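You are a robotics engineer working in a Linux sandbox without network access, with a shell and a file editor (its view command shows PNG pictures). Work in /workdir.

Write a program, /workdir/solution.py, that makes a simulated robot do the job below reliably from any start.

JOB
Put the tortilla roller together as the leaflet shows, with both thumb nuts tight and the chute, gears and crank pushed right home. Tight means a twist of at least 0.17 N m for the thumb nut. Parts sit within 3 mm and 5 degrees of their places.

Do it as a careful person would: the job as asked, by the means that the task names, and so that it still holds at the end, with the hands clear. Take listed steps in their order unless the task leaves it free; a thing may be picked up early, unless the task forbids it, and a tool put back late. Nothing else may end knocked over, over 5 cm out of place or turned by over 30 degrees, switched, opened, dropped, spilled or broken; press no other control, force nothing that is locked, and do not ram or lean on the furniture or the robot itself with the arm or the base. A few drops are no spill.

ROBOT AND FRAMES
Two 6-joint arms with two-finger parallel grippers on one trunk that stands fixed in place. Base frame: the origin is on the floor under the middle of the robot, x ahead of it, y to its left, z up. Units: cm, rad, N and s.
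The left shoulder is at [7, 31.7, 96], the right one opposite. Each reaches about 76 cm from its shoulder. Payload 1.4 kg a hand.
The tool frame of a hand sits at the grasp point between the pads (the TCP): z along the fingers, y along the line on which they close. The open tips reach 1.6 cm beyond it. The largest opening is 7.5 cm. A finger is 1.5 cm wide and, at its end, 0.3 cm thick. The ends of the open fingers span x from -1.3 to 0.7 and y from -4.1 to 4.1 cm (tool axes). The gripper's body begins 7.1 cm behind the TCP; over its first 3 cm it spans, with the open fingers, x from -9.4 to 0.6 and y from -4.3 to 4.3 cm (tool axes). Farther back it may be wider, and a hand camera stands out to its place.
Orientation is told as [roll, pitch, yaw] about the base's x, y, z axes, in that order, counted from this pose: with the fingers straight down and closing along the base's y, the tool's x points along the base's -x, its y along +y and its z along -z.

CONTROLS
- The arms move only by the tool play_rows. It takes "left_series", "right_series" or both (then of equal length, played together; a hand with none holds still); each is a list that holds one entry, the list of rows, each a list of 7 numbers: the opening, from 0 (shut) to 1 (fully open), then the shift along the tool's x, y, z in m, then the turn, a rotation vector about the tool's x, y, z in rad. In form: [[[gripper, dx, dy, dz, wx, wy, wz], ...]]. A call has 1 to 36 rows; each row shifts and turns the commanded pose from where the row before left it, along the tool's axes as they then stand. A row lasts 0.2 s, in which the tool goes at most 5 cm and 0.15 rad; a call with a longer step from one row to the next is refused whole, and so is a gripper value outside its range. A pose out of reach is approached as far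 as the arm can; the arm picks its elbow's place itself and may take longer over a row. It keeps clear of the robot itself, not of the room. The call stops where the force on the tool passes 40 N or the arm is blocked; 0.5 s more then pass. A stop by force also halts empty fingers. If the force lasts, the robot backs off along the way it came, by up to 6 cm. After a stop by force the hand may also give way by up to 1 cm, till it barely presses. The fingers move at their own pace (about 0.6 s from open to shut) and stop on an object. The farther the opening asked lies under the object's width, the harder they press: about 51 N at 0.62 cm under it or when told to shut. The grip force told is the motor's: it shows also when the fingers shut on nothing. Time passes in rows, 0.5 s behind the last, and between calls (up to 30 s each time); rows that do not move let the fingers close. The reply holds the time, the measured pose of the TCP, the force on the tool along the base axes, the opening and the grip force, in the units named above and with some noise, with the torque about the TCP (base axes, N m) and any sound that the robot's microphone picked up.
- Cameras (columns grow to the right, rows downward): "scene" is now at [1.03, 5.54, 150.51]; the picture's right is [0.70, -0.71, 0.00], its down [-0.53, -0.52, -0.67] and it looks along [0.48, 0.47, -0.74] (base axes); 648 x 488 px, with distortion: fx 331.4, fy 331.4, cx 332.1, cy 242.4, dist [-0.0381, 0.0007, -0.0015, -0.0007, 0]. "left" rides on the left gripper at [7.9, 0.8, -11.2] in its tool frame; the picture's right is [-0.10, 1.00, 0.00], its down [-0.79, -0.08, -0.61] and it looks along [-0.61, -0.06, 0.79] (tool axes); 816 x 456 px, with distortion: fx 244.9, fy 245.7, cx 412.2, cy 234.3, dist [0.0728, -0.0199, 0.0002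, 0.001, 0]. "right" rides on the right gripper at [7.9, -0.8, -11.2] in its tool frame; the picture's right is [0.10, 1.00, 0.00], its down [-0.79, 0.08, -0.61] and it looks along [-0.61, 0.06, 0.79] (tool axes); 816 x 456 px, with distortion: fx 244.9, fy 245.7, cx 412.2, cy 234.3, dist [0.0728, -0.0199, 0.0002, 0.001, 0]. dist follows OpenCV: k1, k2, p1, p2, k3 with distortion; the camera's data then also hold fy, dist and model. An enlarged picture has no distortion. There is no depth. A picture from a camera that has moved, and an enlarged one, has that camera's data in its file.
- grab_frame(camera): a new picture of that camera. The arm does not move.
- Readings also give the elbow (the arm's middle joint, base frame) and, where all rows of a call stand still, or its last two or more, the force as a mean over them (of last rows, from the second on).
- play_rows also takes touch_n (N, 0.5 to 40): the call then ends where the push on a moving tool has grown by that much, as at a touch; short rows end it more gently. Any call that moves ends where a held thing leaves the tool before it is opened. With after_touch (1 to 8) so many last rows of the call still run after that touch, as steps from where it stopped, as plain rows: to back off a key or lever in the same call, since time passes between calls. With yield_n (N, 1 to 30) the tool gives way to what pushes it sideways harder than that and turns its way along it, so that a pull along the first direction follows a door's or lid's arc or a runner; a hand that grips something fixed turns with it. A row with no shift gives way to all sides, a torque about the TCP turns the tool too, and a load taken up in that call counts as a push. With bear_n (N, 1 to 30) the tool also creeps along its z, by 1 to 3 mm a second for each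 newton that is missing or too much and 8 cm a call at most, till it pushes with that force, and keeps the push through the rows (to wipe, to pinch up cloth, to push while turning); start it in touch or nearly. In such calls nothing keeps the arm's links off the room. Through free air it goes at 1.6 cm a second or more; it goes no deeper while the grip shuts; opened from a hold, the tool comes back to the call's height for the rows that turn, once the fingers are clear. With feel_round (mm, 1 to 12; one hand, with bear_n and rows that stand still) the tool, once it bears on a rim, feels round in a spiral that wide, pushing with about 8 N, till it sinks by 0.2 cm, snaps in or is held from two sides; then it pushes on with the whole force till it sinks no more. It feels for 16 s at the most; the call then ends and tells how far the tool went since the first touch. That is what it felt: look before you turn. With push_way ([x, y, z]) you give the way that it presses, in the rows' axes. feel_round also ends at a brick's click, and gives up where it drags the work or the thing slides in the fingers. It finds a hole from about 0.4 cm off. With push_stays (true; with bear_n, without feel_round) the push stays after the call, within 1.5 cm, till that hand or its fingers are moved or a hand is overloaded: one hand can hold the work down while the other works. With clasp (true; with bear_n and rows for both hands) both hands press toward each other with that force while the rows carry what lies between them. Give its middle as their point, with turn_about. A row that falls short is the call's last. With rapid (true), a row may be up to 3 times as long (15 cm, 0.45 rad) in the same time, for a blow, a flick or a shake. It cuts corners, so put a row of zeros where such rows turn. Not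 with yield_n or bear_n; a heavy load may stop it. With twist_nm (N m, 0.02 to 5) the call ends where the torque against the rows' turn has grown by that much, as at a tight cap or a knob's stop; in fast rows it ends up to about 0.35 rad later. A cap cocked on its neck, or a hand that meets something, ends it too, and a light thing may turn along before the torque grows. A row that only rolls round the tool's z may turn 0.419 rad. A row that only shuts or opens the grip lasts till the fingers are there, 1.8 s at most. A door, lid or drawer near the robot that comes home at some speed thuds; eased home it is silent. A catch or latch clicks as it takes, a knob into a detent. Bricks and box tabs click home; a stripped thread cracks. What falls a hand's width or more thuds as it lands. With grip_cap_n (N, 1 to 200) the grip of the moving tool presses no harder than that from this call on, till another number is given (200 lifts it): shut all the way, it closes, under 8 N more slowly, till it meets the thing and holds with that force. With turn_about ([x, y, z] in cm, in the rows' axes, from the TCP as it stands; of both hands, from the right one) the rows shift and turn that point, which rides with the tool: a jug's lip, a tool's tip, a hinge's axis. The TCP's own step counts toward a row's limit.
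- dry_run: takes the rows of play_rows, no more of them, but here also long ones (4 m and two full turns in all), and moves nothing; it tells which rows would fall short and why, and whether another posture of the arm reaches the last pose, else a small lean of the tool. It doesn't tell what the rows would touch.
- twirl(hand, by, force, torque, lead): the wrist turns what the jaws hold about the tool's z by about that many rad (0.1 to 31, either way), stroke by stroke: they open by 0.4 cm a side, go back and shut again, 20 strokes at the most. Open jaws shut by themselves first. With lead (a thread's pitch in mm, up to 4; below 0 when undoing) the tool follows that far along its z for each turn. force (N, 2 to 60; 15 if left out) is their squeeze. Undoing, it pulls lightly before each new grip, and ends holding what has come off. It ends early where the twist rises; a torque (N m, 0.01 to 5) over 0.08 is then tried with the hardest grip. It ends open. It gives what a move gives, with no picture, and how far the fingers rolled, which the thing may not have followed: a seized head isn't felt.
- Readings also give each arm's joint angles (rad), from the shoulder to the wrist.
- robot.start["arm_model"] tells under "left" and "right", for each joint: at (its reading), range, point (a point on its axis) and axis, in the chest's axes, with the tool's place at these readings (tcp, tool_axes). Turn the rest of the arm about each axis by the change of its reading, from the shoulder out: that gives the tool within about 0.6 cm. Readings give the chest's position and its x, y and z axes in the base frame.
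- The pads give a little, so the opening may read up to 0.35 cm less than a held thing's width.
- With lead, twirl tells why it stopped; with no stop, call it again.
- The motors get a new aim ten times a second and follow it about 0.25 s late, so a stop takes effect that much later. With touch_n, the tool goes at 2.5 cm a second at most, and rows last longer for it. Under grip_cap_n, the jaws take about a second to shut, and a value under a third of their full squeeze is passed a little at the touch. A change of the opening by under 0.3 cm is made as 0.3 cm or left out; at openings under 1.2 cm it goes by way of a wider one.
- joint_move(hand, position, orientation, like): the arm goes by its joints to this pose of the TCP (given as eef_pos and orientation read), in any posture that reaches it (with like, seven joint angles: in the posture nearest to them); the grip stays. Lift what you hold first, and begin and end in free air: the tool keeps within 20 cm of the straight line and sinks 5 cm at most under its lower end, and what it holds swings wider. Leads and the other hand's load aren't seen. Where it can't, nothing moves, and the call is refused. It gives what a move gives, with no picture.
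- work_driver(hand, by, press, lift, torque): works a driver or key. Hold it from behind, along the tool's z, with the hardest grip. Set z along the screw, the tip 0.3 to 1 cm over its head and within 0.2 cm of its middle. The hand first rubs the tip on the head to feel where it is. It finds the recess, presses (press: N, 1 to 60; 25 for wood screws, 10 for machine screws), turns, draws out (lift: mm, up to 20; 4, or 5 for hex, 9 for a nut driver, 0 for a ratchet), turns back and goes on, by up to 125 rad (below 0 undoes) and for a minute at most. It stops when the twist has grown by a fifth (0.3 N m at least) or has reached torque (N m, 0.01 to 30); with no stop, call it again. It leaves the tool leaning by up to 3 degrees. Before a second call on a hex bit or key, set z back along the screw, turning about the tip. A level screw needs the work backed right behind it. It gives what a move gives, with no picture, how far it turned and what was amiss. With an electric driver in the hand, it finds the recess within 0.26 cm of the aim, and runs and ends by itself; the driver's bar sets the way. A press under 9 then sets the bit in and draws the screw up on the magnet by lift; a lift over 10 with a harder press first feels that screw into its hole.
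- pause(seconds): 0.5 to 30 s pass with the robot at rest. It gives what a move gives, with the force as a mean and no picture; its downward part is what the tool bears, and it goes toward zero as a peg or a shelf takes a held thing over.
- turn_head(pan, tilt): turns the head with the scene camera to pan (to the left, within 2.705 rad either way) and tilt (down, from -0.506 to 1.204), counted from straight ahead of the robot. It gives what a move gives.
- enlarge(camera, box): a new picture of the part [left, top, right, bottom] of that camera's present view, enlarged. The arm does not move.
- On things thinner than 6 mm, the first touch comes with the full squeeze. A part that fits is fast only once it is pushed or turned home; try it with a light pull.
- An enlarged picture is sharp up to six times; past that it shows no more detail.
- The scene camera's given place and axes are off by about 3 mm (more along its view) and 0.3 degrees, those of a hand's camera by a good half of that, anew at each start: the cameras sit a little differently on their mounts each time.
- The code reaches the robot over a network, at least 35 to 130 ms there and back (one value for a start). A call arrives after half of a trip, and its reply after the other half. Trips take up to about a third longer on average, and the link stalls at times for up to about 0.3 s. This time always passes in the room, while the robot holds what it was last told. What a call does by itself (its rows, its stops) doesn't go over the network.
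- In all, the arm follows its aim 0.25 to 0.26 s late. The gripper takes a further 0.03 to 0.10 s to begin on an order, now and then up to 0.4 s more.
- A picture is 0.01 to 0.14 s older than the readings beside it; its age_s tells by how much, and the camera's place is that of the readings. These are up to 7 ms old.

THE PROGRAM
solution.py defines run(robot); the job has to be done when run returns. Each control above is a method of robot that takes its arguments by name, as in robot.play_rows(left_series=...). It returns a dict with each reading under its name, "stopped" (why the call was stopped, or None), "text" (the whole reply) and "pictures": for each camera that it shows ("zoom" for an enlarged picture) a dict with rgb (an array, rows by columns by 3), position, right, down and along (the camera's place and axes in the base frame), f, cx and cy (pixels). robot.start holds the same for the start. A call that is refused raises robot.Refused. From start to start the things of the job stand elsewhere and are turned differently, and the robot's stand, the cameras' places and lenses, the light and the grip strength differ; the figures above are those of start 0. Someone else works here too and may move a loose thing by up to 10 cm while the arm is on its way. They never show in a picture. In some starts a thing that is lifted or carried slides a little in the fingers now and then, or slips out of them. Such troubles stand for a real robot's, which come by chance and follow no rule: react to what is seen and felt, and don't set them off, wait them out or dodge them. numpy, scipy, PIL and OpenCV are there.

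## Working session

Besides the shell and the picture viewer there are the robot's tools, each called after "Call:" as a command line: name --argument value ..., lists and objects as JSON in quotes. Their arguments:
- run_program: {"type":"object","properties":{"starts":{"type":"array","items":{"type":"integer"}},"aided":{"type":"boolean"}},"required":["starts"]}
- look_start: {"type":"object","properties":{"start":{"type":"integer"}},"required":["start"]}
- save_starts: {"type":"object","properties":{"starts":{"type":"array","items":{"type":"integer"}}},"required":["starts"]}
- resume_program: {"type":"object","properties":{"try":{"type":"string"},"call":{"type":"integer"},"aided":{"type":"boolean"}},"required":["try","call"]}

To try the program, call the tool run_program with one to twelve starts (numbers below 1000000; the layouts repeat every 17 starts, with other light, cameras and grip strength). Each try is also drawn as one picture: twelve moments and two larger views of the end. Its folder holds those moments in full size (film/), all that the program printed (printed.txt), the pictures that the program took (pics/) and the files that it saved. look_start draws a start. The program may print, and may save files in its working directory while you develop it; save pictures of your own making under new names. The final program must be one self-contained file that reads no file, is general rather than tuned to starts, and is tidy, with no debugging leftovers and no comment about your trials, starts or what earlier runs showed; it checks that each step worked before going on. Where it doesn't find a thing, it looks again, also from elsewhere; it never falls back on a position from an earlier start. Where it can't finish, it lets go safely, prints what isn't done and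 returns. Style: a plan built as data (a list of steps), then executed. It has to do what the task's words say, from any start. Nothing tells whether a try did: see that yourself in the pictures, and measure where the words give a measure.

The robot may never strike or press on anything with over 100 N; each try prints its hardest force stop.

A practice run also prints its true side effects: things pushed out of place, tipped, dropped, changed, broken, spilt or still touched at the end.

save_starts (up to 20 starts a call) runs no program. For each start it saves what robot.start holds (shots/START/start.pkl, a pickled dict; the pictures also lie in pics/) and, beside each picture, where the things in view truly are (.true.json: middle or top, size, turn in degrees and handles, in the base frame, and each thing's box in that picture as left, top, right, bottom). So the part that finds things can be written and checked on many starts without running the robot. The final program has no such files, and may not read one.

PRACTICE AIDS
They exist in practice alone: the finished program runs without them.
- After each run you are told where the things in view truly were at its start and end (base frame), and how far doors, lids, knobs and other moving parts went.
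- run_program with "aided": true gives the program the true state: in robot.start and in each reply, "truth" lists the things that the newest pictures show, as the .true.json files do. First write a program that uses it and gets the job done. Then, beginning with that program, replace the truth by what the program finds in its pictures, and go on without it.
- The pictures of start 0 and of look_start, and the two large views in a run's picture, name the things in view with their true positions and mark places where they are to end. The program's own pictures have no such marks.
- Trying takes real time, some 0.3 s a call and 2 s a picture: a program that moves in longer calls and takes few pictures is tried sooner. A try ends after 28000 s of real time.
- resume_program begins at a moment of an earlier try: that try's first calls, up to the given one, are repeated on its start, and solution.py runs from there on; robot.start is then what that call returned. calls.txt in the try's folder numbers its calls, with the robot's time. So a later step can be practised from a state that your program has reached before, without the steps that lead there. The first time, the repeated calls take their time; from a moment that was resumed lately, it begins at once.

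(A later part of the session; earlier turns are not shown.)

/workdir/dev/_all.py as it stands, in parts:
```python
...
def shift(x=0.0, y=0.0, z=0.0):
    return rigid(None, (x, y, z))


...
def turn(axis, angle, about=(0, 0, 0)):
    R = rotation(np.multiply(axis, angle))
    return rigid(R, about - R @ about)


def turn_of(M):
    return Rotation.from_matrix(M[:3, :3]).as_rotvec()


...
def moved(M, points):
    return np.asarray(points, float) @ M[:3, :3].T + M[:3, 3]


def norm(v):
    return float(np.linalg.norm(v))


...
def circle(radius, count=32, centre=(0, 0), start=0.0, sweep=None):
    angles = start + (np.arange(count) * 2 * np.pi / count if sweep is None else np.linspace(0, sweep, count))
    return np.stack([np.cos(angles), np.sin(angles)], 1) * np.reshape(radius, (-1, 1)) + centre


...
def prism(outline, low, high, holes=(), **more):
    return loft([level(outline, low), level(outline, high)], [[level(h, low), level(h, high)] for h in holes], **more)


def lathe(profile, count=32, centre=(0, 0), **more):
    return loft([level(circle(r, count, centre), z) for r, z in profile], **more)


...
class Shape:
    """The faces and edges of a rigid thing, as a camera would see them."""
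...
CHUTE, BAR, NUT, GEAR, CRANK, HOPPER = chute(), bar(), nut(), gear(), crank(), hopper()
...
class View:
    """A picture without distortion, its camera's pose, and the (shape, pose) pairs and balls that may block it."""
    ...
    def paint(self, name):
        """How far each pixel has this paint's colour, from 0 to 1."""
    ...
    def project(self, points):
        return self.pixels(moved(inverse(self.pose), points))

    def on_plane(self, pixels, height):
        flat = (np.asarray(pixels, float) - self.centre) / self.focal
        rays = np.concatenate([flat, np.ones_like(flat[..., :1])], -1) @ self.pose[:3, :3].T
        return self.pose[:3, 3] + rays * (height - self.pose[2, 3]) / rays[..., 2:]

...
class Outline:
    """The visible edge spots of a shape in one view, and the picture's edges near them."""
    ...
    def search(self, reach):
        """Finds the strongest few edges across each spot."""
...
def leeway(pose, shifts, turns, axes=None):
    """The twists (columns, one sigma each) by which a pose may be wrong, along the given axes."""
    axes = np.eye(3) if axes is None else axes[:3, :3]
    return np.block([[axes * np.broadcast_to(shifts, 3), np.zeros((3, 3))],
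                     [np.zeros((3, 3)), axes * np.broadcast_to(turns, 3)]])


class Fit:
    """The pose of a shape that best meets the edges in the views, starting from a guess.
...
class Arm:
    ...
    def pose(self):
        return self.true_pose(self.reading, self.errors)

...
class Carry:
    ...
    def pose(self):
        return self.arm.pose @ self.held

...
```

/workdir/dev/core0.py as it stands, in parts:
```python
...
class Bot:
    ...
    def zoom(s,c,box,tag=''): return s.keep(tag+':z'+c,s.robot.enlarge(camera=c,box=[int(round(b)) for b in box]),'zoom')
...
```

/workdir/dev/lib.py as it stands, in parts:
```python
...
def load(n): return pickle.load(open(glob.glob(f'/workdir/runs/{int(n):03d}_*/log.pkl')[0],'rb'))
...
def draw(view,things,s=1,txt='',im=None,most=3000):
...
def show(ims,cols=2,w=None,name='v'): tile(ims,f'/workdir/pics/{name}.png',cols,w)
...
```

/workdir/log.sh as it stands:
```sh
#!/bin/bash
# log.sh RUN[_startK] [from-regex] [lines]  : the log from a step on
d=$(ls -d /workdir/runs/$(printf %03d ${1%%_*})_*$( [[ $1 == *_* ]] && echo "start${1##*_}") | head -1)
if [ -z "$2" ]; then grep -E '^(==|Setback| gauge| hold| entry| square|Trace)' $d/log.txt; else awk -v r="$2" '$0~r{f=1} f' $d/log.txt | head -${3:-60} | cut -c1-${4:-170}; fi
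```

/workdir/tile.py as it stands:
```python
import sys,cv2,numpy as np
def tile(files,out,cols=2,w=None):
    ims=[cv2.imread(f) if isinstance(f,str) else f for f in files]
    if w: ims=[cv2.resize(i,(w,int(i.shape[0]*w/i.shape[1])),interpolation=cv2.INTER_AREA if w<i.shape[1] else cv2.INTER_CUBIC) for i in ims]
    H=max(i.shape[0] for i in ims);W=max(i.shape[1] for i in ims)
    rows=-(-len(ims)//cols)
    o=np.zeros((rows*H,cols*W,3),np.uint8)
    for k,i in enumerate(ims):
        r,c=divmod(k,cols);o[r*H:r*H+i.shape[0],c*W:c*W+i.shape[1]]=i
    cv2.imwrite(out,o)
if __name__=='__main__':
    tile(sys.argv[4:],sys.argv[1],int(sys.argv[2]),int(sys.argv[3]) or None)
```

Call:
resume_program --try "027_start4" --call 265 --aided true

```text
start 4: the program ran to its end; ended at 565 s after 100 calls; force stops 0; side effects: none; picture: runs/031_start4/film.png
truly, at the start (base frame, cm): tortilla chute middle [57.0, -10.9, 76.9], turned -78.0 degrees; plain roller middle [60.1, 36.4, 76.8], turned -77.0 degrees; forming roller middle [53.2, 34.3, 76.8], turned -77.0 degrees; bearing bar middle [35.6, 17.8, 75.0], turned -171.0 degrees; bearing bar middle [37.9, -11.1, 75.0], turned 47.0 degrees; roller gear middle [44.2, 52.5, 76.1], turned -1.0 degrees; roller gear middle [45.5, 34.9, 76.8], turned 70.0 degrees; roller crank middle [40.3, -20.3, 75.1], turned -81.0 degrees; dough hopper middle [62.4, -29.6, 77.9], turned 179.0 degrees; thumb nut middle [37.2, 6.4, 74.8], turned -78.0 degrees; thumb nut middle [38.1, 2.0, 74.8], turned -18.0 degrees; drying board middle [52.9, 34.5, 74.7], turned -77.0 degrees
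truly, at the end (base frame, cm): tortilla chute middle [53.3, 7.9, 78.1], turned -90.0 degrees; plain roller middle [56.6, 8.2, 83.5], turned -90.0 degrees; forming roller middle [52.4, 7.8, 83.5], turned -90.0 degrees; bearing bar middle [54.5, 15.8, 85.2], turned -92.0 degrees; bearing bar middle [54.5, 0.2, 85.2], turned 89.0 degrees; roller gear middle [44.2, 52.5, 76.1], turned -1.0 degrees; roller gear middle [45.5, 34.9, 76.8], turned 70.0 degrees; roller crank middle [40.3, -20.3, 75.1], turned -81.0 degrees; dough hopper middle [62.4, -29.6, 77.9], turned 179.0 degrees; thumb nut middle [54.5, 15.8, 87.0], turned -140.0 degrees; thumb nut middle [38.1, 2.0, 74.8], turned -18.0 degrees; drying board middle [52.9, 34.5, 74.7], turned -77.0 degrees
time 358.6 /workdir/runs/030_start4/snap_358.6.pkl
resumed from /workdir/runs/030_start4/snap_358.6.pkl
== end (call 363, t=565, real 309)
undone 0
```

```bash
cd /workdir; ./log.sh 31 'start a thumb' 270 140 | grep -v 'fit#' | cut -c1-140
```

```text
== start a thumb nut on the left stud (call 265, t=359, real 1)
 hold nut left cost=1.1 w=2.3 p=[  1.7 -17.8   2.1] z=[-0.1   0.41 -0.91] y=[-0.97 -0.23 -0.  ]
   call266 left {} p=[34.74, 5.51, 79.61] f=[0.1, 0.3, 0.2] tq=[0.01, 0.01, -0.04] o=5.33 g=0.1  
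 hold nut left cost=1.8 w=2.3 p=[  1.6 -18.3   2.5] z=[-0.08  0.45 -0.89] y=[-0.98 -0.18  0.  ]
   call269 left {} p=[35.34, 5.86, 78.23] f=[-0.3, -0.5, 0.8] tq=[-0.04, 0.03, 0.01] o=3.53 g=0.0  
   call271 left {} p=[36.17, 5.99, 76.32] f=[-1.9, 0.8, -0.3] tq=[0.01, 0.01, 0.03] o=3.53 g=0.1  
   call272 left {} p=[36.26, 5.99, 76.37] f=[-0.3, 0.8, 0.0] tq=[0.02, 0.0, 0.05] o=2.21 g=53.0  
  grip 2.21
   call273 left {} p=[36.1, 6.15, 77.79] f=[-0.4, -0.4, -1.9] tq=[-0.04, 0.0, 0.05] o=2.21 g=52.7  
 entry final=True cost=0.0 p=[-7.8 -0.6 15.1] z=[ 0.12  0.41 -0.91] y=[-0.96  0.26 -0.  ]
   call275 left {} p=[54.15, 15.63, 91.07] f=[-3.2, 0.4, -0.7] tq=[0.02, 0.02, 0.01] o=2.21 g=52.9  
  at [-7.47  0.25 14.92] [-0.1 -0.4 75. ] True
   call277 left {} p=[53.76, 15.97, 90.87] f=[6.1, -1.6, 0.6] tq=[-0.02, 0.05, -0.01] o=2.21 g=52.8  
  at [-7.84 -0.19 14.62] [-0.2  0.1 75.1] True
   call279 left {} p=[53.87, 15.7, 91.08] f=[-4.3, 0.9, -0.3] tq=[0.0, -0.01, -0.05] o=2.21 g=52.6  
  at [-7.74  0.01 14.93] [ 0.  -0.2 75.1] True
   call281 left {} p=[53.89, 15.6, 89.87] f=[-3.2, 0.7, -1.0] tq=[-0.03, 0.04, 0.0] o=2.21 g=53.2  
  at [-7.6  -0.03 13.73] [-0.1  0.3 75. ] True
   call283 left {} p=[53.95, 15.93, 89.64] f=[1.8, -0.4, 8.9] tq=[0.01, 0.02, 0.03] o=2.21 g=52.2  
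  at [-7.77  0.02 13.59] [ 0.1  0.  75. ] True
   call285 left {} p=[53.97, 15.96, 90.46] f=[-1.0, 1.3, -0.3] tq=[-0.01, -0.01, -0.01] o=2.21 g=52.9  
   call286 left {} p=[53.85, 15.63, 89.99] f=[0.3, -0.9, 0.5] tq=[-0.01, 0.05, 0.0] o=2.21 g=53.1  
  at [-7.69 -0.03 13.87] [-0.   0.1 75.1] True
   call288 left {} p=[54.01, 15.82, 89.58] f=[-0.3, -0.2, 9.4] tq=[0.09, 0.08, 0.03] o=2.21 g=52.7  
  at [-7.71  0.08 13.6 ] [ 0.1 -0.7 74.9] True
   call290 left {} p=[53.93, 15.92, 90.35] f=[3.8, -1.2, 0.3] tq=[0.04, -0.06, 0.0] o=2.21 g=53.2  
   call291 left {} p=[53.97, 15.75, 89.81] f=[2.3, 0.2, 0.3] tq=[-0.01, 0.08, 0.0] o=2.21 g=53.2  
  at [-7.84  0.01 13.64] [-0.5  1.  75.1] True
   call293 left {} p=[53.77, 16.01, 89.18] f=[-0.5, -0.1, 0.3] tq=[0.04, -0.08, 0.01] o=2.21 g=52.7  
  at [-7.88 -0.17 13.01] [ 1.  -1.2 75. ] True
   call295 left {} p=[54.04, 16.43, 89.16] f=[-4.7, -0.3, -1.5] tq=[0.02, 0.17, 0.04] o=2.21 g=53.4  
  let go [-7.84 -0.12 12.91] [ 0.3 -1.5 29.4]
   call296 left {} p=[54.14, 16.37, 89.31] f=[-2.7, 0.4, -0.7] tq=[-0.01, 0.0, 0.03] o=3.02 g=0.1  
   call297 left {} p=[53.58, 17.54, 91.95] f=[2.4, -0.3, -1.2] tq=[0.02, -0.05, 0.0] o=3.02 g=0.1  
   call298 left {} p=[24.91, 43.03, 102.57] f=[2.6, 1.0, 2.1] tq=[0.01, 0.0, -0.02] o=3.02 g=0.1  
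 gauge left stud 0.74
== tighten the left thumb nut (call 299, t=402, real 79)
   call300 left {} p=[54.09, 15.21, 91.25] f=[4.8, -2.4, 1.3] tq=[-0.02, 0.06, 0.03] o=3.31 g=0.0  
   call303 left {} p=[54.32, 15.01, 89.27] f=[2.2, -0.8, 0.9] tq=[0.0, 0.05, -0.02] o=3.31 g=0.0  
   call304 left {'rapid': True, 'twist_nm': 0.27} p=[54.38, 16.46, 89.33] f=[-6.4, 0.9, -2.0] tq=[-0.02, 0.18, -0.01] o=2.23 g=53.0  
   call305 left {'rapid': True} p=[54.35, 14.94, 88.97] f=[-4.9, 3.3, -0.8] tq=[0.0, 0.04, -0.03] o=3.35 g=0.0  
   call306 left {'rapid': True, 'twist_nm': 0.27} p=[54.45, 16.61, 89.06] f=[-8.7, 0.2, -3.4] tq=[0.0, 0.06, -0.02] o=2.27 g=52.9  
   call307 left {'rapid': True} p=[54.5, 14.92, 89.28] f=[2.7, -1.1, 0.5] tq=[0.0, 0.02, -0.04] o=3.28 g=0.1  
   call308 left {} p=[54.32, 14.97, 88.95] f=[-4.9, 2.6, -0.4] tq=[-0.07, 0.01, -0.01] o=3.28 g=0.1  
   call309 left {'rapid': True, 'twist_nm': 0.27} p=[54.22, 15.22, 88.91] f=[-6.4, 2.8, -0.2] tq=[0.11, 0.02, -0.01] o=2.27 g=53.5 stopped i
   call310 left {'rapid': True} p=[54.39, 15.19, 89.08] f=[5.5, -3.0, 0.9] tq=[-0.02, 0.03, 0.04] o=3.26 g=0.1  
   call311 left {'rapid': True, 'twist_nm': 0.35100000000000003} p=[54.45, 16.63, 89.12] f=[-3.5, -0.4, -3.3] tq=[0.05, 0.25, 0.05] o=2.23 g
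   call312 left {'rapid': True} p=[54.42, 14.91, 89.13] f=[-5.3, 3.2, -1.7] tq=[-0.08, -0.02, 0.02] o=3.35 g=0.1  
   call313 left {} p=[54.31, 15.05, 88.98] f=[-4.7, 1.7, -1.3] tq=[0.02, -0.02, -0.05] o=3.35 g=0.1  
   call314 left {'rapid': True, 'twist_nm': 0.27} p=[54.44, 16.63, 88.94] f=[-3.0, 0.3, 0.1] tq=[-0.11, 0.05, 0.03] o=2.23 g=52.8  
   call315 left {'rapid': True} p=[54.46, 14.89, 89.16] f=[-5.0, 3.1, -0.9] tq=[0.02, -0.01, -0.02] o=3.35 g=0.1  
   call318 left {} p=[54.26, 14.88, 88.89] f=[-4.2, 3.3, -1.3] tq=[0.0, -0.03, 0.0] o=3.35 g=0.0  
   call319 left {'rapid': True, 'twist_nm': 0.27} p=[54.41, 16.57, 89.02] f=[-6.9, 0.4, -2.8] tq=[-0.08, 0.11, 0.02] o=2.29 g=53.0  
   call320 left {'rapid': True} p=[54.46, 15.01, 89.0] f=[-5.0, 2.7, -2.3] tq=[0.02, 0.02, -0.01] o=3.28 g=0.1  
   call321 left {} p=[54.27, 15.03, 88.84] f=[-5.3, 3.1, -1.5] tq=[-0.02, -0.06, -0.07] o=3.28 g=0.0  
   call322 left {'rapid': True, 'twist_nm': 0.27} p=[54.4, 16.52, 88.93] f=[-6.7, 0.0, -0.9] tq=[0.06, -0.01, 0.04] o=2.25 g=53.4  
   call323 left {'rapid': True} p=[54.41, 14.81, 88.93] f=[3.3, -1.4, 0.9] tq=[-0.02, 0.01, 0.0] o=3.35 g=0.0  
   call324 left {} p=[54.28, 15.17, 88.78] f=[-4.2, 1.6, -1.5] tq=[-0.04, -0.02, 0.01] o=3.35 g=0.1  
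   call325 left {'rapid': True, 'twist_nm': 0.27} p=[54.44, 16.69, 88.78] f=[-7.6, 0.4, -3.5] tq=[-0.05, 0.23, 0.06] o=2.23 g=53.0  
   call326 left {'rapid': True} p=[54.45, 14.78, 89.02] f=[-5.1, 3.1, -0.5] tq=[-0.02, -0.03, -0.02] o=3.33 g=0.0  
   call327 left {} p=[54.35, 15.14, 88.92] f=[2.1, -1.1, 0.1] tq=[-0.03, 0.01, 0.02] o=3.33 g=0.0  
   call328 left {'rapid': True, 'twist_nm': 0.27} p=[54.43, 16.62, 88.83] f=[-3.4, -0.6, -1.3] tq=[-0.06, 0.2, 0.04] o=2.29 g=53.0  
   call329 left {'rapid': True} p=[54.4, 15.03, 88.73] f=[7.5, -3.4, 0.0] tq=[0.06, 0.0, 0.04] o=3.28 g=0.2  
   call330 left {'rapid': True, 'twist_nm': 0.27} p=[54.4, 16.53, 88.84] f=[-4.8, 0.5, -3.6] tq=[0.02, 0.39, 0.05] o=2.27 g=53.6  
   call331 left {'rapid': True} p=[54.48, 14.81, 88.94] f=[-5.3, 3.1, -2.1] tq=[-0.02, -0.03, -0.04] o=3.28 g=0.0  
   call334 left {} p=[54.18, 14.99, 88.62] f=[3.7, -2.4, 0.9] tq=[-0.01, 0.03, -0.01] o=3.28 g=0.1  
   call335 left {'rapid': True, 'twist_nm': 0.27} p=[54.45, 16.62, 88.61] f=[-8.8, 0.4, -3.8] tq=[-0.07, -0.24, 0.03] o=2.23 g=52.9  
   call336 left {'rapid': True} p=[54.44, 14.91, 88.85] f=[5.4, -2.7, 0.5] tq=[0.0, 0.05, 0.02] o=3.35 g=0.0  
   call337 left {} p=[54.31, 14.94, 88.61] f=[-4.5, 1.5, -0.2] tq=[-0.06, 0.04, -0.05] o=3.35 g=0.1  
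   call338 left {'rapid': True, 'twist_nm': 0.27} p=[53.9, 15.53, 88.63] f=[-2.6, 1.0, 0.1] tq=[0.12, -0.03, -0.05] o=2.27 g=53.5 stopped in
   call339 left {'rapid': True} p=[54.33, 14.98, 88.63] f=[-6.6, 3.5, -1.3] tq=[0.03, -0.03, -0.03] o=3.28 g=0.0  
   call340 left {'rapid': True, 'twist_nm': 0.35100000000000003} p=[54.47, 16.67, 88.7] f=[-8.4, -0.4, -4.4] tq=[0.01, 0.14, 0.07] o=2.27 g=
   call341 left {'rapid': True} p=[54.39, 14.87, 88.73] f=[-6.5, 1.8, -1.0] tq=[-0.02, 0.0, 0.01] o=3.26 g=0.1  
   call342 left {} p=[54.25, 14.89, 88.53] f=[-3.6, 1.9, -1.4] tq=[-0.01, 0.0, -0.01] o=3.26 g=0.0  
   call343 left {'rapid': True, 'twist_nm': 0.27} p=[54.45, 16.65, 88.63] f=[-4.3, 0.3, -4.9] tq=[-0.04, 0.17, 0.06] o=2.23 g=52.9  
   call344 left {'rapid': True} p=[54.33, 14.89, 88.72] f=[-7.1, 2.9, -1.0] tq=[-0.01, 0.01, -0.04] o=3.33 g=0.1  
   call345 left {} p=[54.33, 14.9, 88.5] f=[-2.2, 1.2, -0.8] tq=[0.01, -0.02, 0.02] o=3.33 g=0.1  
   call346 left {'rapid': True, 'twist_nm': 0.27} p=[54.46, 16.67, 88.59] f=[-7.3, 0.9, -1.4] tq=[-0.05, 0.09, 0.16] o=2.27 g=53.1  
   call347 left {'rapid': True} p=[54.28, 14.78, 88.57] f=[-6.5, 2.8, -0.9] tq=[-0.03, 0.01, -0.05] o=3.28 g=0.2  
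   call350 left {} p=[54.33, 15.22, 88.31] f=[1.6, -2.5, 1.6] tq=[-0.03, 0.03, 0.02] o=3.28 g=0.0  
   call351 left {'rapid': True, 'twist_nm': 0.27} p=[54.42, 17.12, 88.58] f=[-3.9, 1.7, -0.3] tq=[0.03, 0.14, 0.18] o=2.11 g=53.0  
   call352 left {'rapid': True} p=[54.39, 14.5, 88.68] f=[-5.5, 4.0, -1.0] tq=[0.04, -0.01, -0.04] o=3.31 g=0.1  
   call353 left {} p=[54.25, 15.03, 88.28] f=[-7.5, 2.4, -0.3] tq=[-0.03, -0.03, -0.03] o=3.31 g=0.2  
   call354 left {'rapid': True, 'twist_nm': 0.27} p=[54.42, 16.81, 88.57] f=[-8.5, -0.1, -2.1] tq=[0.12, -0.17, 0.61] o=2.29 g=53.3  
   call355 left {'rapid': True} p=[54.47, 14.71, 88.55] f=[0.2, -0.6, 0.7] tq=[-0.04, 0.04, 0.01] o=3.28 g=0.1  
   call356 left {} p=[54.32, 15.19, 88.34] f=[-6.9, 2.8, -1.6] tq=[0.01, -0.02, -0.01] o=3.28 g=0.0  
   call357 left {'rapid': True, 'twist_nm': 0.27} p=[54.21, 15.16, 88.35] f=[-4.7, 1.8, -0.6] tq=[0.02, 0.0, -0.01] o=2.25 g=52.7 stopped in
   call358 left {'rapid': True} p=[54.42, 15.14, 88.48] f=[6.4, -2.9, 0.9] tq=[0.03, 0.04, 0.0] o=3.26 g=0.1  
   call359 left {'rapid': True, 'twist_nm': 0.35100000000000003} p=[54.19, 15.18, 88.37] f=[-5.1, 3.4, -2.1] tq=[0.0, 0.03, -0.1] o=2.27 g=5
   call360 left {} p=[54.26, 15.16, 88.52] f=[-2.9, 1.7, -0.1] tq=[0.0, -0.02, 0.03] o=3.26 g=0.1  
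   call361 left {} p=[54.23, 15.17, 90.89] f=[-2.2, 2.0, -1.9] tq=[0.0, -0.01, 0.03] o=3.26 g=0.1  
   call362 left {} p=[24.88, 43.04, 103.13] f=[0.8, 1.1, 1.3] tq=[0.01, 0.02, 0.0] o=3.26 g=0.0  
 gauge left stud 0.18
== end (call 363, t=565, real 309)
{'play_rows': 277, 'n_play_rows': 75, 'enlarge': 25, 'n_enlarge': 24, 'grab_frame': 1, 'n_grab_frame': 1} cpu 7
```

```bash
cd /workdir; ls runs/031_start4/pics | head -40 | tr '\n' ' '; sed -n '300,325p' runs/031_start4/calls.txt | tr '\n' ';'; python - <<'E'
import cv2,glob,numpy as np
fs=sorted(glob.glob('/workdir/runs/031_start4/pics/*zoom*.png'))
print(len(fs))
a=cv2.imread(fs[1]); b=cv2.imread(fs[2]); print(a.shape)
a=cv2.resize(a[110:370,260:520],None,fx=2.6,fy=2.6,interpolation=cv2.INTER_CUBIC); b=cv2.resize(b[110:370,280:540],None,fx=2.6,fy=2.6,interpolation=cv2.INTER_CUBIC)
cv2.imwrite('pics/v.png',np.hstack([a,b]))
E
```

```text
304_zoom.json 304_zoom.png 306_zoom.json 306_zoom.png 307_zoom.json 307_zoom.png 309_zoom.json 309_zoom.png 313_zoom.json 313_zoom.png 315_zoom.json 315_zoom.png 317_zoom.json 317_zoom.png 319_zoom.json 319_zoom.png 322_zoom.json 322_zoom.png 324_zoom.json 324_zoom.png 327_zoom.json 327_zoom.png 329_zoom.json 329_zoom.png 332_zoom.json 332_zoom.png 334_zoom.json 334_zoom.png 340_zoom.json 340_zoom.png 342_zoom.json 342_zoom.png 343_zoom.json 343_zoom.png 359_zoom.json 359_zoom.png 360_zoom.json 360_zoom.png 376_zoom.json 376_zoom.png 300 405.9 s play_rows;301 406.0 s enlarge;302 406.3 s enlarge;303 408.1 s play_rows;304 411.9 s play_rows;305 415.4 s play_rows;306 419.6 s play_rows;307 423.1 s play_rows;308 423.9 s play_rows;309 425.4 s play_rows;310 427.0 s play_rows;311 433.3 s play_rows;312 437.0 s play_rows;313 437.8 s play_rows;314 442.1 s play_rows;315 445.5 s play_rows;316 445.7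 s enlarge;317 445.9 s enlarge;318 446.9 s play_rows;319 451.6 s play_rows;320 455.0 s play_rows;321 455.9 s play_rows;322 460.3 s play_rows;323 463.9 s play_rows;324 464.7 s play_rows;325 469.5 s play_rows;25
(453, 816, 3)
```

View /workdir/pics/v.png

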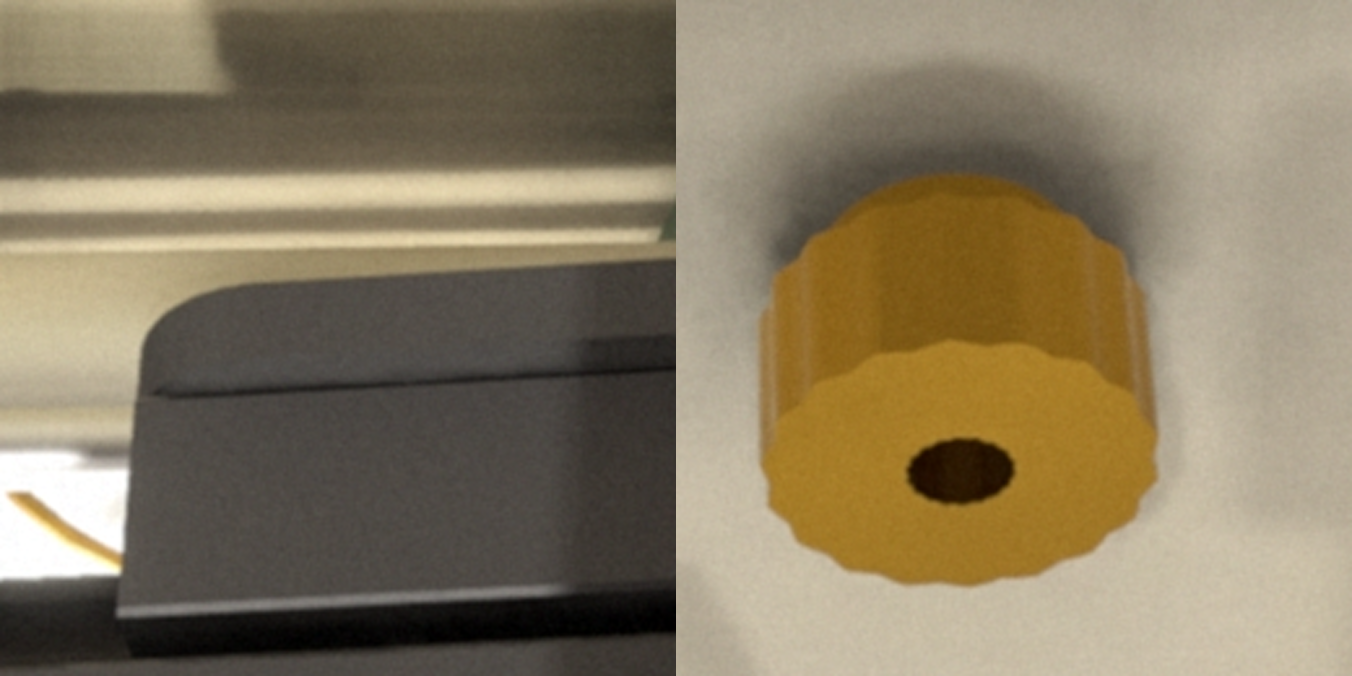

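```bash
cd /workdir; python - <<'E'
import json
for t in json.load(open('shots/4/pics/000_scene.true.json'))['things']: print({k:v for k,v in t.items() if k!='box'})
E
cat runs/031_start4/pics/307_zoom.json; cd dev; cat > t20.py <<'E'
from lib import *
import json
def pic(f):
    d=json.load(open(f+'.json')); d['rgb']=cv2.imread(f+'.png')[:,:,::-1]; return d
def mk(N=20,R=1.15,r=1.1,z0=.45,boss=.82,hole=.315,H=1.6):
    return Shape(prism(circle(np.tile([R,r],N),2*N),z0,H,[circle(hole,16)]),lathe([(boss,0),(boss,z0)],paint='brass'))
def lying_fit(sh,v,P,N):
    return max((Fit(sh,P@turn(Z,k*2*np.pi/N/4),[v],leeway(P,.1,(.02,.02,.04)),most=1500) for k in range(4)),key=lambda f:f.match)
if __name__=='__main__':
    v=View(pic('/workdir/runs/031_start4/pics/307_zoom'))
    c=v.on_plane([260+285/2.6+20,110+470/2.6],75.6); P=shift(*c-[0,0,1.6])
    P=Fit(NUT.shape,P,[v],leeway(P,.6,(.03,.03,.01))).pose
    for N in (16,18,20,22,24):
        f=lying_fit(mk(N),v,P,N); print(N,f.match,f.pose[:3,3])
    # rim profile in the top plane
    P=lying_fit(mk(20),v,P,20).pose
    th=np.arange(720)*np.pi/360; rs=np.arange(.95,1.3,.004)
    pts=np.stack([np.cos(th)[:,None]*rs,np.sin(th)[:,None]*rs,np.full((720,len(rs)),1.6)],-1)
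    im=cv2.remap(v.rgb[:,:,::-1],np.float32(v.project(moved(P,pts))),None,cv2.INTER_CUBIC).transpose(1,0,2)
    im=cv2.resize(im,None,fx=1.8,fy=3)
    for r in (1.05,1.1,1.15,1.2): im[int((r-.95)/.004*3),::6]=(0,0,255)
    d=draw(v,[(mk(20),P)],3)[300:1100,800:1600]
    out=np.zeros((264+800,1296,3),np.uint8); out[:im.shape[0]]=im; out[264:,:800]=d; cv2.imwrite('/workdir/pics/v.png',out)
E
python t20.py
```

```text
{'name': 'tortilla chute', 'centre': [57.0, -10.9, 76.9], 'size': [13.4, 14.5, 5.8], 'yaw': -78.0, 'tilt': 0, 'foot_top_z': [74.0, 79.8]}
{'name': 'plain roller', 'centre': [60.1, 36.4, 76.8], 'size': [20.6, 4.0, 4.0], 'yaw': -77.0, 'tilt': 7, 'foot_top_z': [74.6, 79.0]}
{'name': 'forming roller', 'centre': [53.2, 34.3, 76.8], 'size': [21.6, 4.0, 4.0], 'yaw': -77.0, 'tilt': 7, 'foot_top_z': [74.6, 79.0]}
{'name': 'bearing bar', 'centre': [35.6, 17.8, 75.0], 'size': [1.8, 8.0, 2.0], 'yaw': -171.0, 'tilt': 0, 'foot_top_z': [74.0, 76.0]}
{'name': 'bearing bar', 'centre': [37.9, -11.1, 75.0], 'size': [1.8, 8.0, 2.0], 'yaw': 47.0, 'tilt': 0, 'foot_top_z': [74.0, 76.0]}
{'name': 'roller gear', 'centre': [44.2, 52.5, 76.1], 'size': [1.6, 4.0, 4.0], 'yaw': -1.0, 'tilt': 144, 'foot_top_z': [73.2, 78.9]}
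{'name': 'roller gear', 'centre': [45.5, 34.9, 76.8], 'size': [1.6, 4.0, 4.0], 'yaw': 70.0, 'tilt': 0, 'foot_top_z': [74.8, 78.8]}
{'name': 'roller crank', 'centre': [40.3, -20.3, 75.1], 'size': [6.6, 2.2, 8.8], 'yaw': -81.0, 'tilt': 90, 'foot_top_z': [74.0, 76.2]}
{'name': 'dough hopper', 'centre': [62.4, -29.6, 77.9], 'size': [12.8, 12.8, 7.8], 'yaw': 179.0, 'tilt': 0, 'foot_top_z': [74.0, 81.8]}
{'name': 'thumb nut', 'centre': [37.2, 6.4, 74.8], 'size': [2.3, 2.3, 1.6], 'yaw': -78.0, 'tilt': 0, 'foot_top_z': [74.0, 75.6]}
{'name': 'thumb nut', 'centre': [38.1, 2.0, 74.8], 'size': [2.3, 2.3, 1.6], 'yaw': -18.0, 'tilt': 0, 'foot_top_z': [74.0, 75.6]}
{'name': 'drying board', 'centre': [52.9, 34.5, 74.7], 'size': [23.0, 20.4, 1.4], 'yaw': -77.0, 'tilt': 0, 'foot_top_z': [74.0, 75.4]}
{"position": [23.01, 3.63, 86.51], "right": [-0.1628, 0.9867, -0.0025], "down": [0.4578, 0.0778, 0.8857], "along": [0.8741, 0.143, -0.4643], "f": 1085.7, "cx": 374.7, "cy": 491.3, "age_s": 0.05}16 0.5921689474482228 [36.418  5.97  74.257]
18 0.5873281789244431 [35.87   5.871 74.655]
20 0.5516099726269434 [36.217  5.937 74.429]
22 0.49951295762385417 [35.729  5.847 74.753]
24 0.4374144110707119 [36.158  5.923 74.471]
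```

View /workdir/pics/v.png

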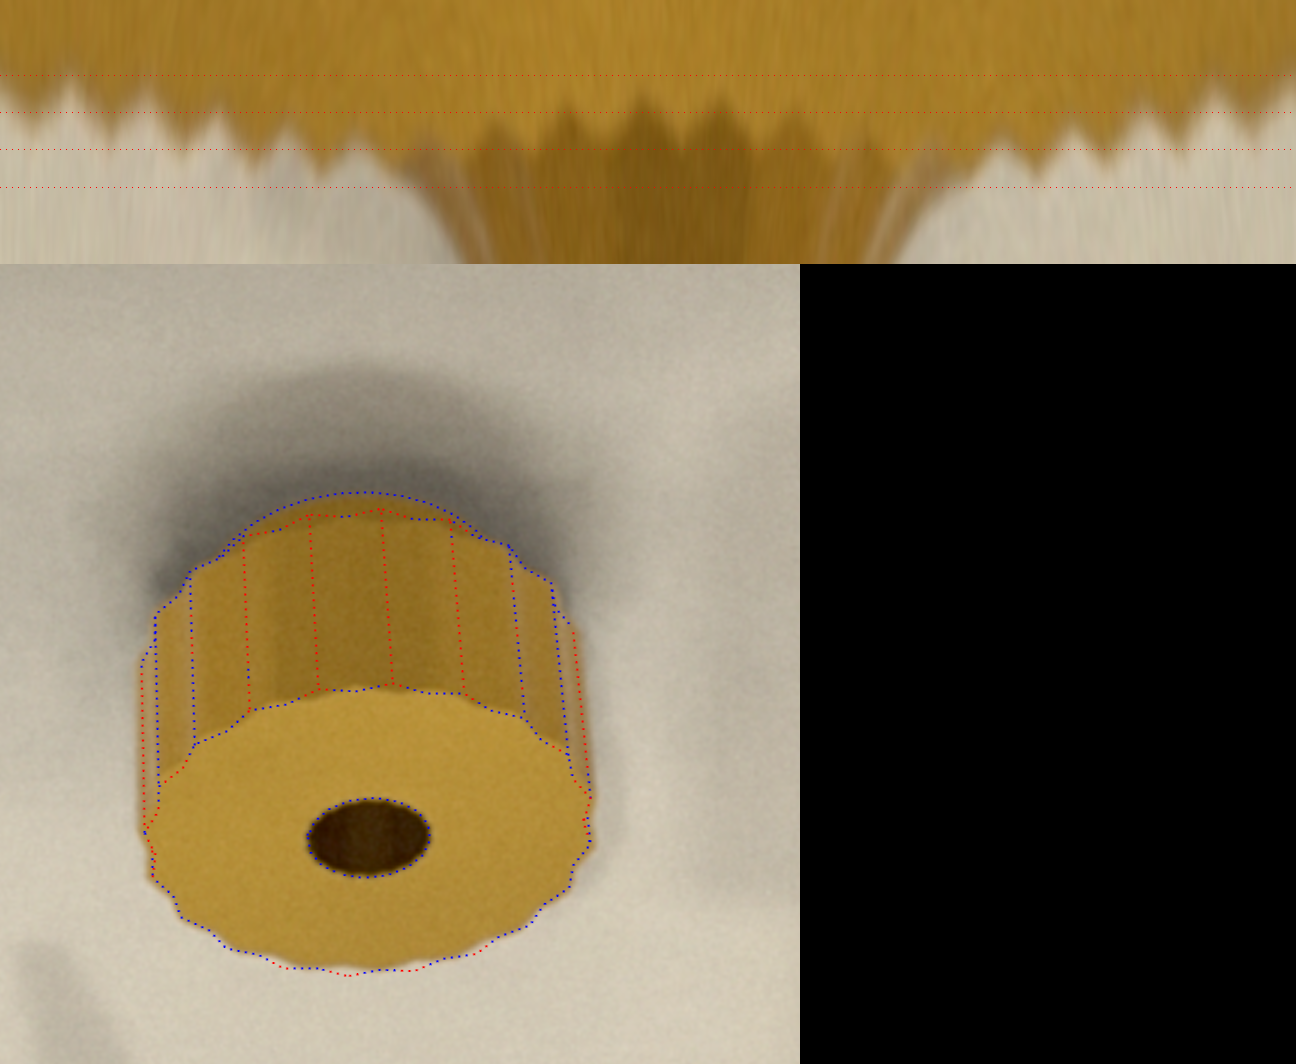

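```bash
cd /workdir/dev; cat > t21.py <<'E'
from t20 import *
from scipy.optimize import minimize
def mk(r=1.09,z0=.45,boss=.82,hole=.315,H=1.6,R=1.15,N=18):
    return Shape(prism(circle(np.tile([R,r],N),2*N),z0,H,[circle(hole,16)],creases=True),lathe([(boss,0),(boss,z0)],paint='brass'))
data=[]
for f in ['031_start4/pics/304_zoom','031_start4/pics/307_zoom','030_start4/pics/307_zoom']:
    v=View(pic('/workdir/runs/'+f))
    g=v.paint('gold')>.5; n,l,st,ce=cv2.connectedComponentsWithStats(g.astype(np.uint8)); ok=[i for i in range(1,n) if st[i,4]>3000]; i=min(ok,key=lambda i:norm(ce[i]-v.size/2))
    P=shift(*v.on_plane(ce[i],75.2)-[0,0,.8]); P=Fit(NUT.shape,P,[v],leeway(P,.6,(.05,.05,.01))).pose
    P=Fit(NUT.shape,P,[v],leeway(P,.3,(.05,.05,.01))).pose
    f=lying_fit(mk(),v,P,18); data.append([v,f.pose]); print(f.match,f.pose[:3,3],turn_of(f.pose))
def resid(sh,v,P):
    o=Outline(sh,P,v,1500); o.search(4); pull,sure=o.pull(np.zeros(len(o.points)),1.5); return o,pull,sure
def cost(x,keep=False):
    sh=mk(*x); tot=0
    for d in data:
        v,P=d
        for _ in range(2): P=Fit(sh,P,[v],leeway(P,.3,.05),reach=5,most=1500).pose
        o,pull,sure=resid(sh,v,P); up=np.abs(np.diff(sh.points[sh.edges[o.edges,:2],2],axis=1))[:,0]<.01
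        tot+=(sure*pull**2)[up].sum()/sure[up].sum()+1-sure[up].mean()
        if keep: d[1]=P
    return tot
x=np.array([1.09,.45,.82,.315,1.6])
for it in range(3):
    r=minimize(cost,x,method='Nelder-Mead',options=dict(initial_simplex=np.vstack([x,x+np.diag([.02,.05,.03,.01,.04])]),maxfev=120)); x=r.x; print(x,cost(x,True))
for v,P in data: print(P[:3,3],turn_of(P))
show([draw(v,[(mk(*x),P)],3)[250:1150,750:1650] for v,P in data[:2]],2,650)
E
python t21.py
```

```text
Traceback (most recent call last):
  File "/workdir/dev/t21.py", line 8, in <module>
    g=v.paint('gold')>.5; n,l,st,ce=cv2.connectedComponentsWithStats(g.astype(np.uint8)); ok=[i for i in range(1,n) if st[i,4]>3000]; i=min(ok,key=lambda i:norm(ce[i]-v.size/2))
                                                                                                                                        ~~~^^^^^^^^^^^^^^^^^^^^^^^^^^^^^^^^^^^^^^
ValueError: min() iterable argument is empty
```

View /workdir/pics/v.png

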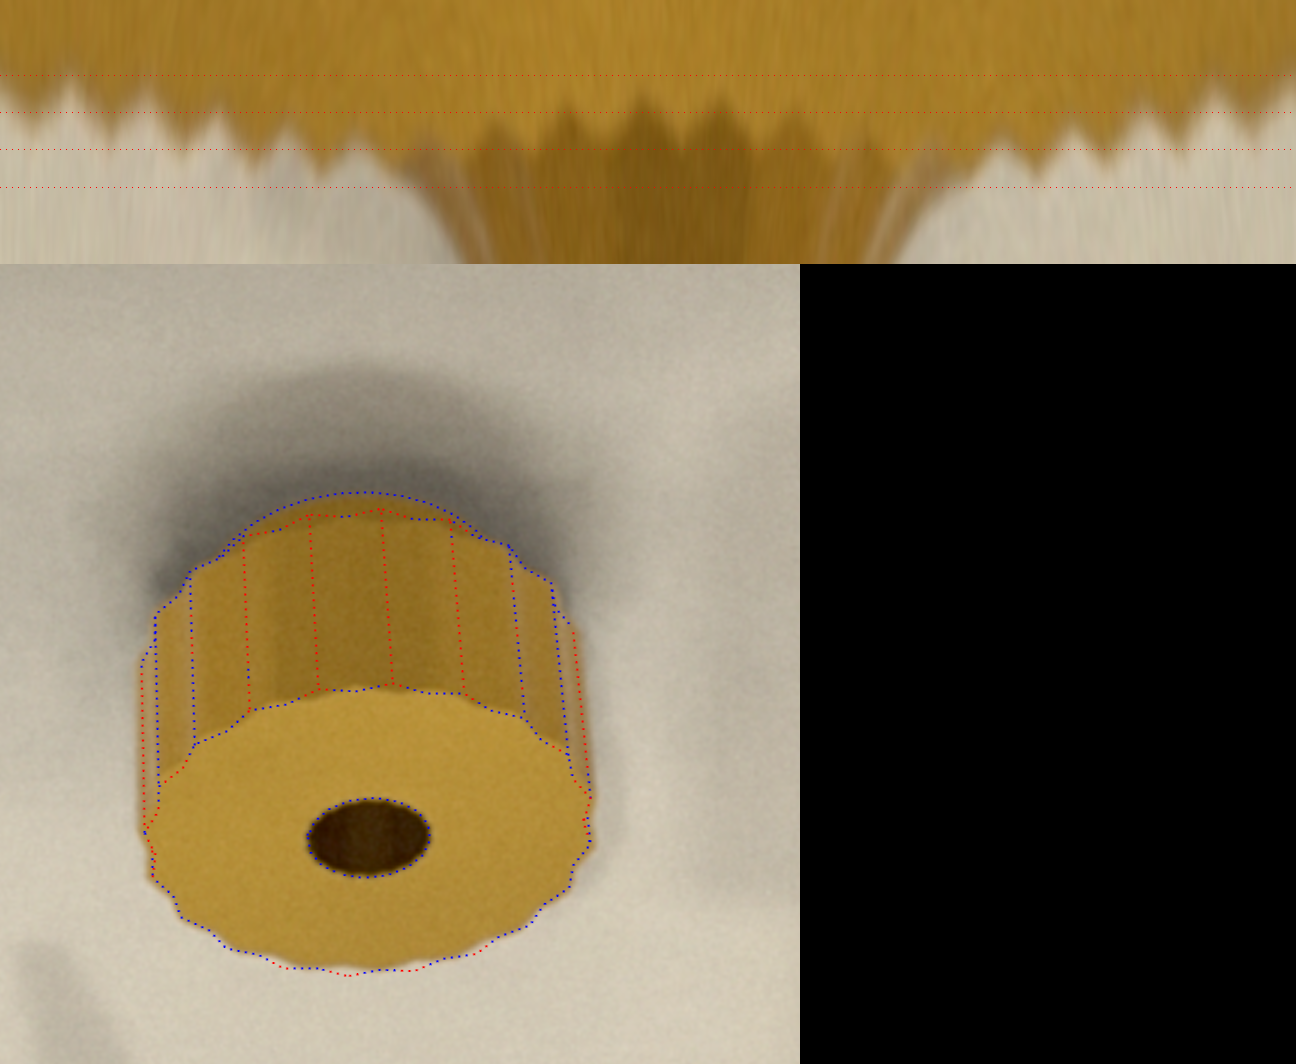

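```bash
cd /workdir/dev; python - <<'E'
from t20 import *
for f in sorted(glob.glob('/workdir/runs/031_start4/pics/*zoom.png')):
    v=View(pic(f[:-4])); g=v.paint('gold')>.5; n,l,st,ce=cv2.connectedComponentsWithStats(g.astype(np.uint8)); print(f[-12:-9],int(v.focal[0]),st[1:,4].max(initial=0),end='; ')
E
sed -i "s#'031_start4/pics/304_zoom','031_start4/pics/307_zoom','030_start4/pics/307_zoom'#'031_start4/pics/307_zoom','031_start4/pics/309_zoom','030_start4/pics/307_zoom'#" t21.py; python t21.py
```

```text
304 1552 21; 306 859 0; 307 1085 17286; 309 1147 21786; 313 1153 21930; 315 432 2424; 317 429 2381; 319 431 2261; 322 410 2138; 324 407 2268; 327 414 2196; 329 409 2141; 332 409 2076; 334 397 2586; 340 1552 1371; 342 352 2077; 343 1085 22507; 359 339 1877; 360 1068 15300; 376 338 1842; 377 1078 13500; 394 340 1815; 395 1099 13329; 410 1552 1284; 412 1241 792; 0.5855457745508034 [35.853  5.869 74.671] [-0.044  0.001  0.214]
0.5369815687285031 [35.894  6.064 74.6  ] [-0.043 -0.    -0.114]Traceback (most recent call last):
  File "/workdir/dev/t21.py", line 7, in <module>
    v=View(pic('/workdir/runs/'+f))
           ~~~^^^^^^^^^^^^^^^^^^^^
  File "/workdir/dev/t20.py", line 4, in pic
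    d=json.load(open(f+'.json')); d['rgb']=cv2.imread(f+'.png')[:,:,::-1]; return d
                ~~~~^^^^^^^^^^^
FileNotFoundError: [Errno 2] No such file or directory: '/workdir/runs/030_start4/pics/307_zoom.json'
```

View /workdir/pics/v.png

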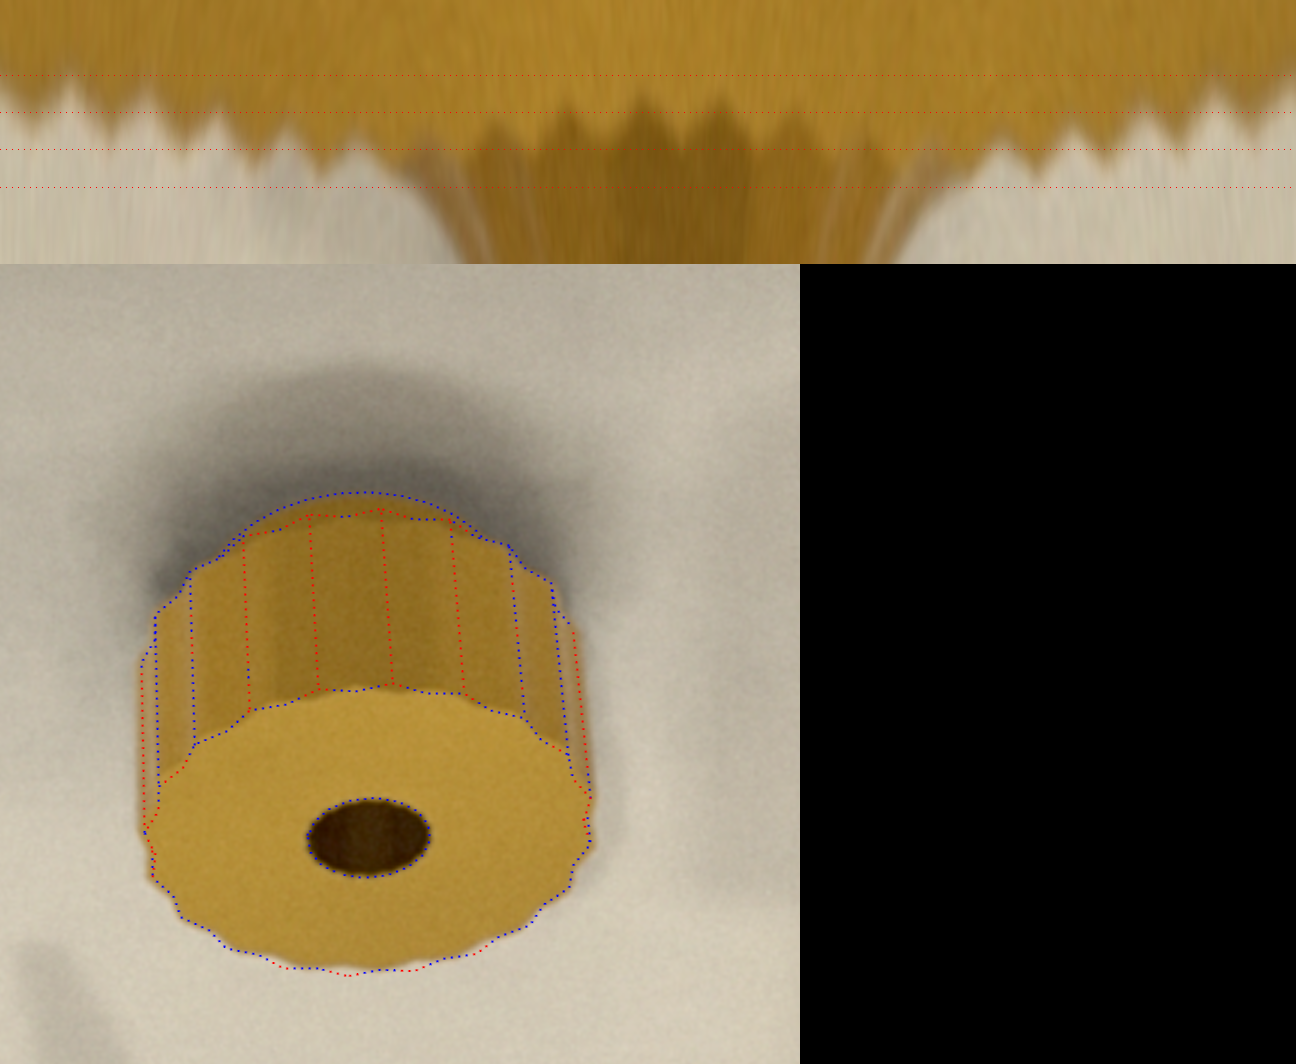

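```bash
cd /workdir/dev; python - <<'E'
s=open('t21.py').read()
s=s.replace("'030_start4/pics/307_zoom'","'031_start4/pics/343_zoom','031_start4/pics/360_zoom'")
s=s.replace("v.on_plane(ce[i],75.2)","v.on_plane(ce[i],75.7 if '307' in f else 75.6 if '309' in f else 0)")
s=s.replace("P=shift(*v.on_plane(ce[i],75.7 if '307' in f else 75.6 if '309' in f else 0)-[0,0,.8]);","d=2.3*v.focal[0]/st[i,2]; P=shift(*moved(v.pose,np.append((ce[i]-v.centre)/v.focal,1)*d)-[0,0,.9]);")
s=s.replace("for v,P in data[:2]],2,650)","for v,P in data],2,500)").replace("[250:1150,750:1650]","[int(3*v.project(P[:3,3])[1])-250:,int(3*v.project(P[:3,3])[0])-400:][:800,:800]")
open('t21.py','w').write(s)
E
python t21.py
```

```text
0.58508897338454 [35.852  5.868 74.672] [-0.044  0.001  0.216]
0.5386728893620184 [35.91   6.061 74.591] [-0.046  0.006  0.212]
0.592182063364375 [53.959 14.884 87.332] [-0.023 -0.02   0.007]
0.5719409523418998 [53.86  14.755 86.987] [-0.028 -0.02   0.003]
[1.099 0.362 0.841 0.297 1.691] 3.1689245523992415
[1.099 0.362 0.846 0.297 1.691] 3.1724725662198425
[1.099 0.361 0.862 0.297 1.691] 3.1883349177181715
[35.79   5.851 74.621] [-0.046  0.009  0.216]
[35.893  6.057 74.508] [-0.044  0.009  0.21 ]
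[53.934 14.83  87.274] [-0.029 -0.018  0.006]
[53.85  14.734 86.906] [-0.03  -0.017  0.002]
```

```bash
cd /workdir/dev; python - <<'E'
s=open('t21.py').read()
s=s.replace("x=np.array([1.09,.45,.82,.315,1.6])","x=np.array([1.09,.28,.8,.3])").replace("[.02,.05,.03,.01,.04]","[.02,.05,.03,.01]")
open('t21.py','w').write(s)
E
python t21.py && echo OK
```

```text
0.58508897338454 [35.852  5.868 74.672] [-0.044  0.001  0.216]
0.5386728893620184 [35.91   6.061 74.591] [-0.046  0.006  0.212]
0.592182063364375 [53.959 14.884 87.332] [-0.023 -0.02   0.007]
0.5719409523418998 [53.86  14.755 86.987] [-0.028 -0.02   0.003]
[1.106 0.265 0.788 0.302] 2.9707672102263607
[1.105 0.265 0.795 0.302] 2.9663246341189264
[1.106 0.265 0.796 0.302] 2.950539876699559
[35.804  5.856 74.699] [-0.048  0.011  0.214]
[35.902  6.061 74.591] [-0.045  0.011  0.207]
[53.936 14.839 87.358] [-0.031 -0.018  0.006]
[53.854 14.746 86.99 ] [-0.031 -0.016  0.001]
OK
```

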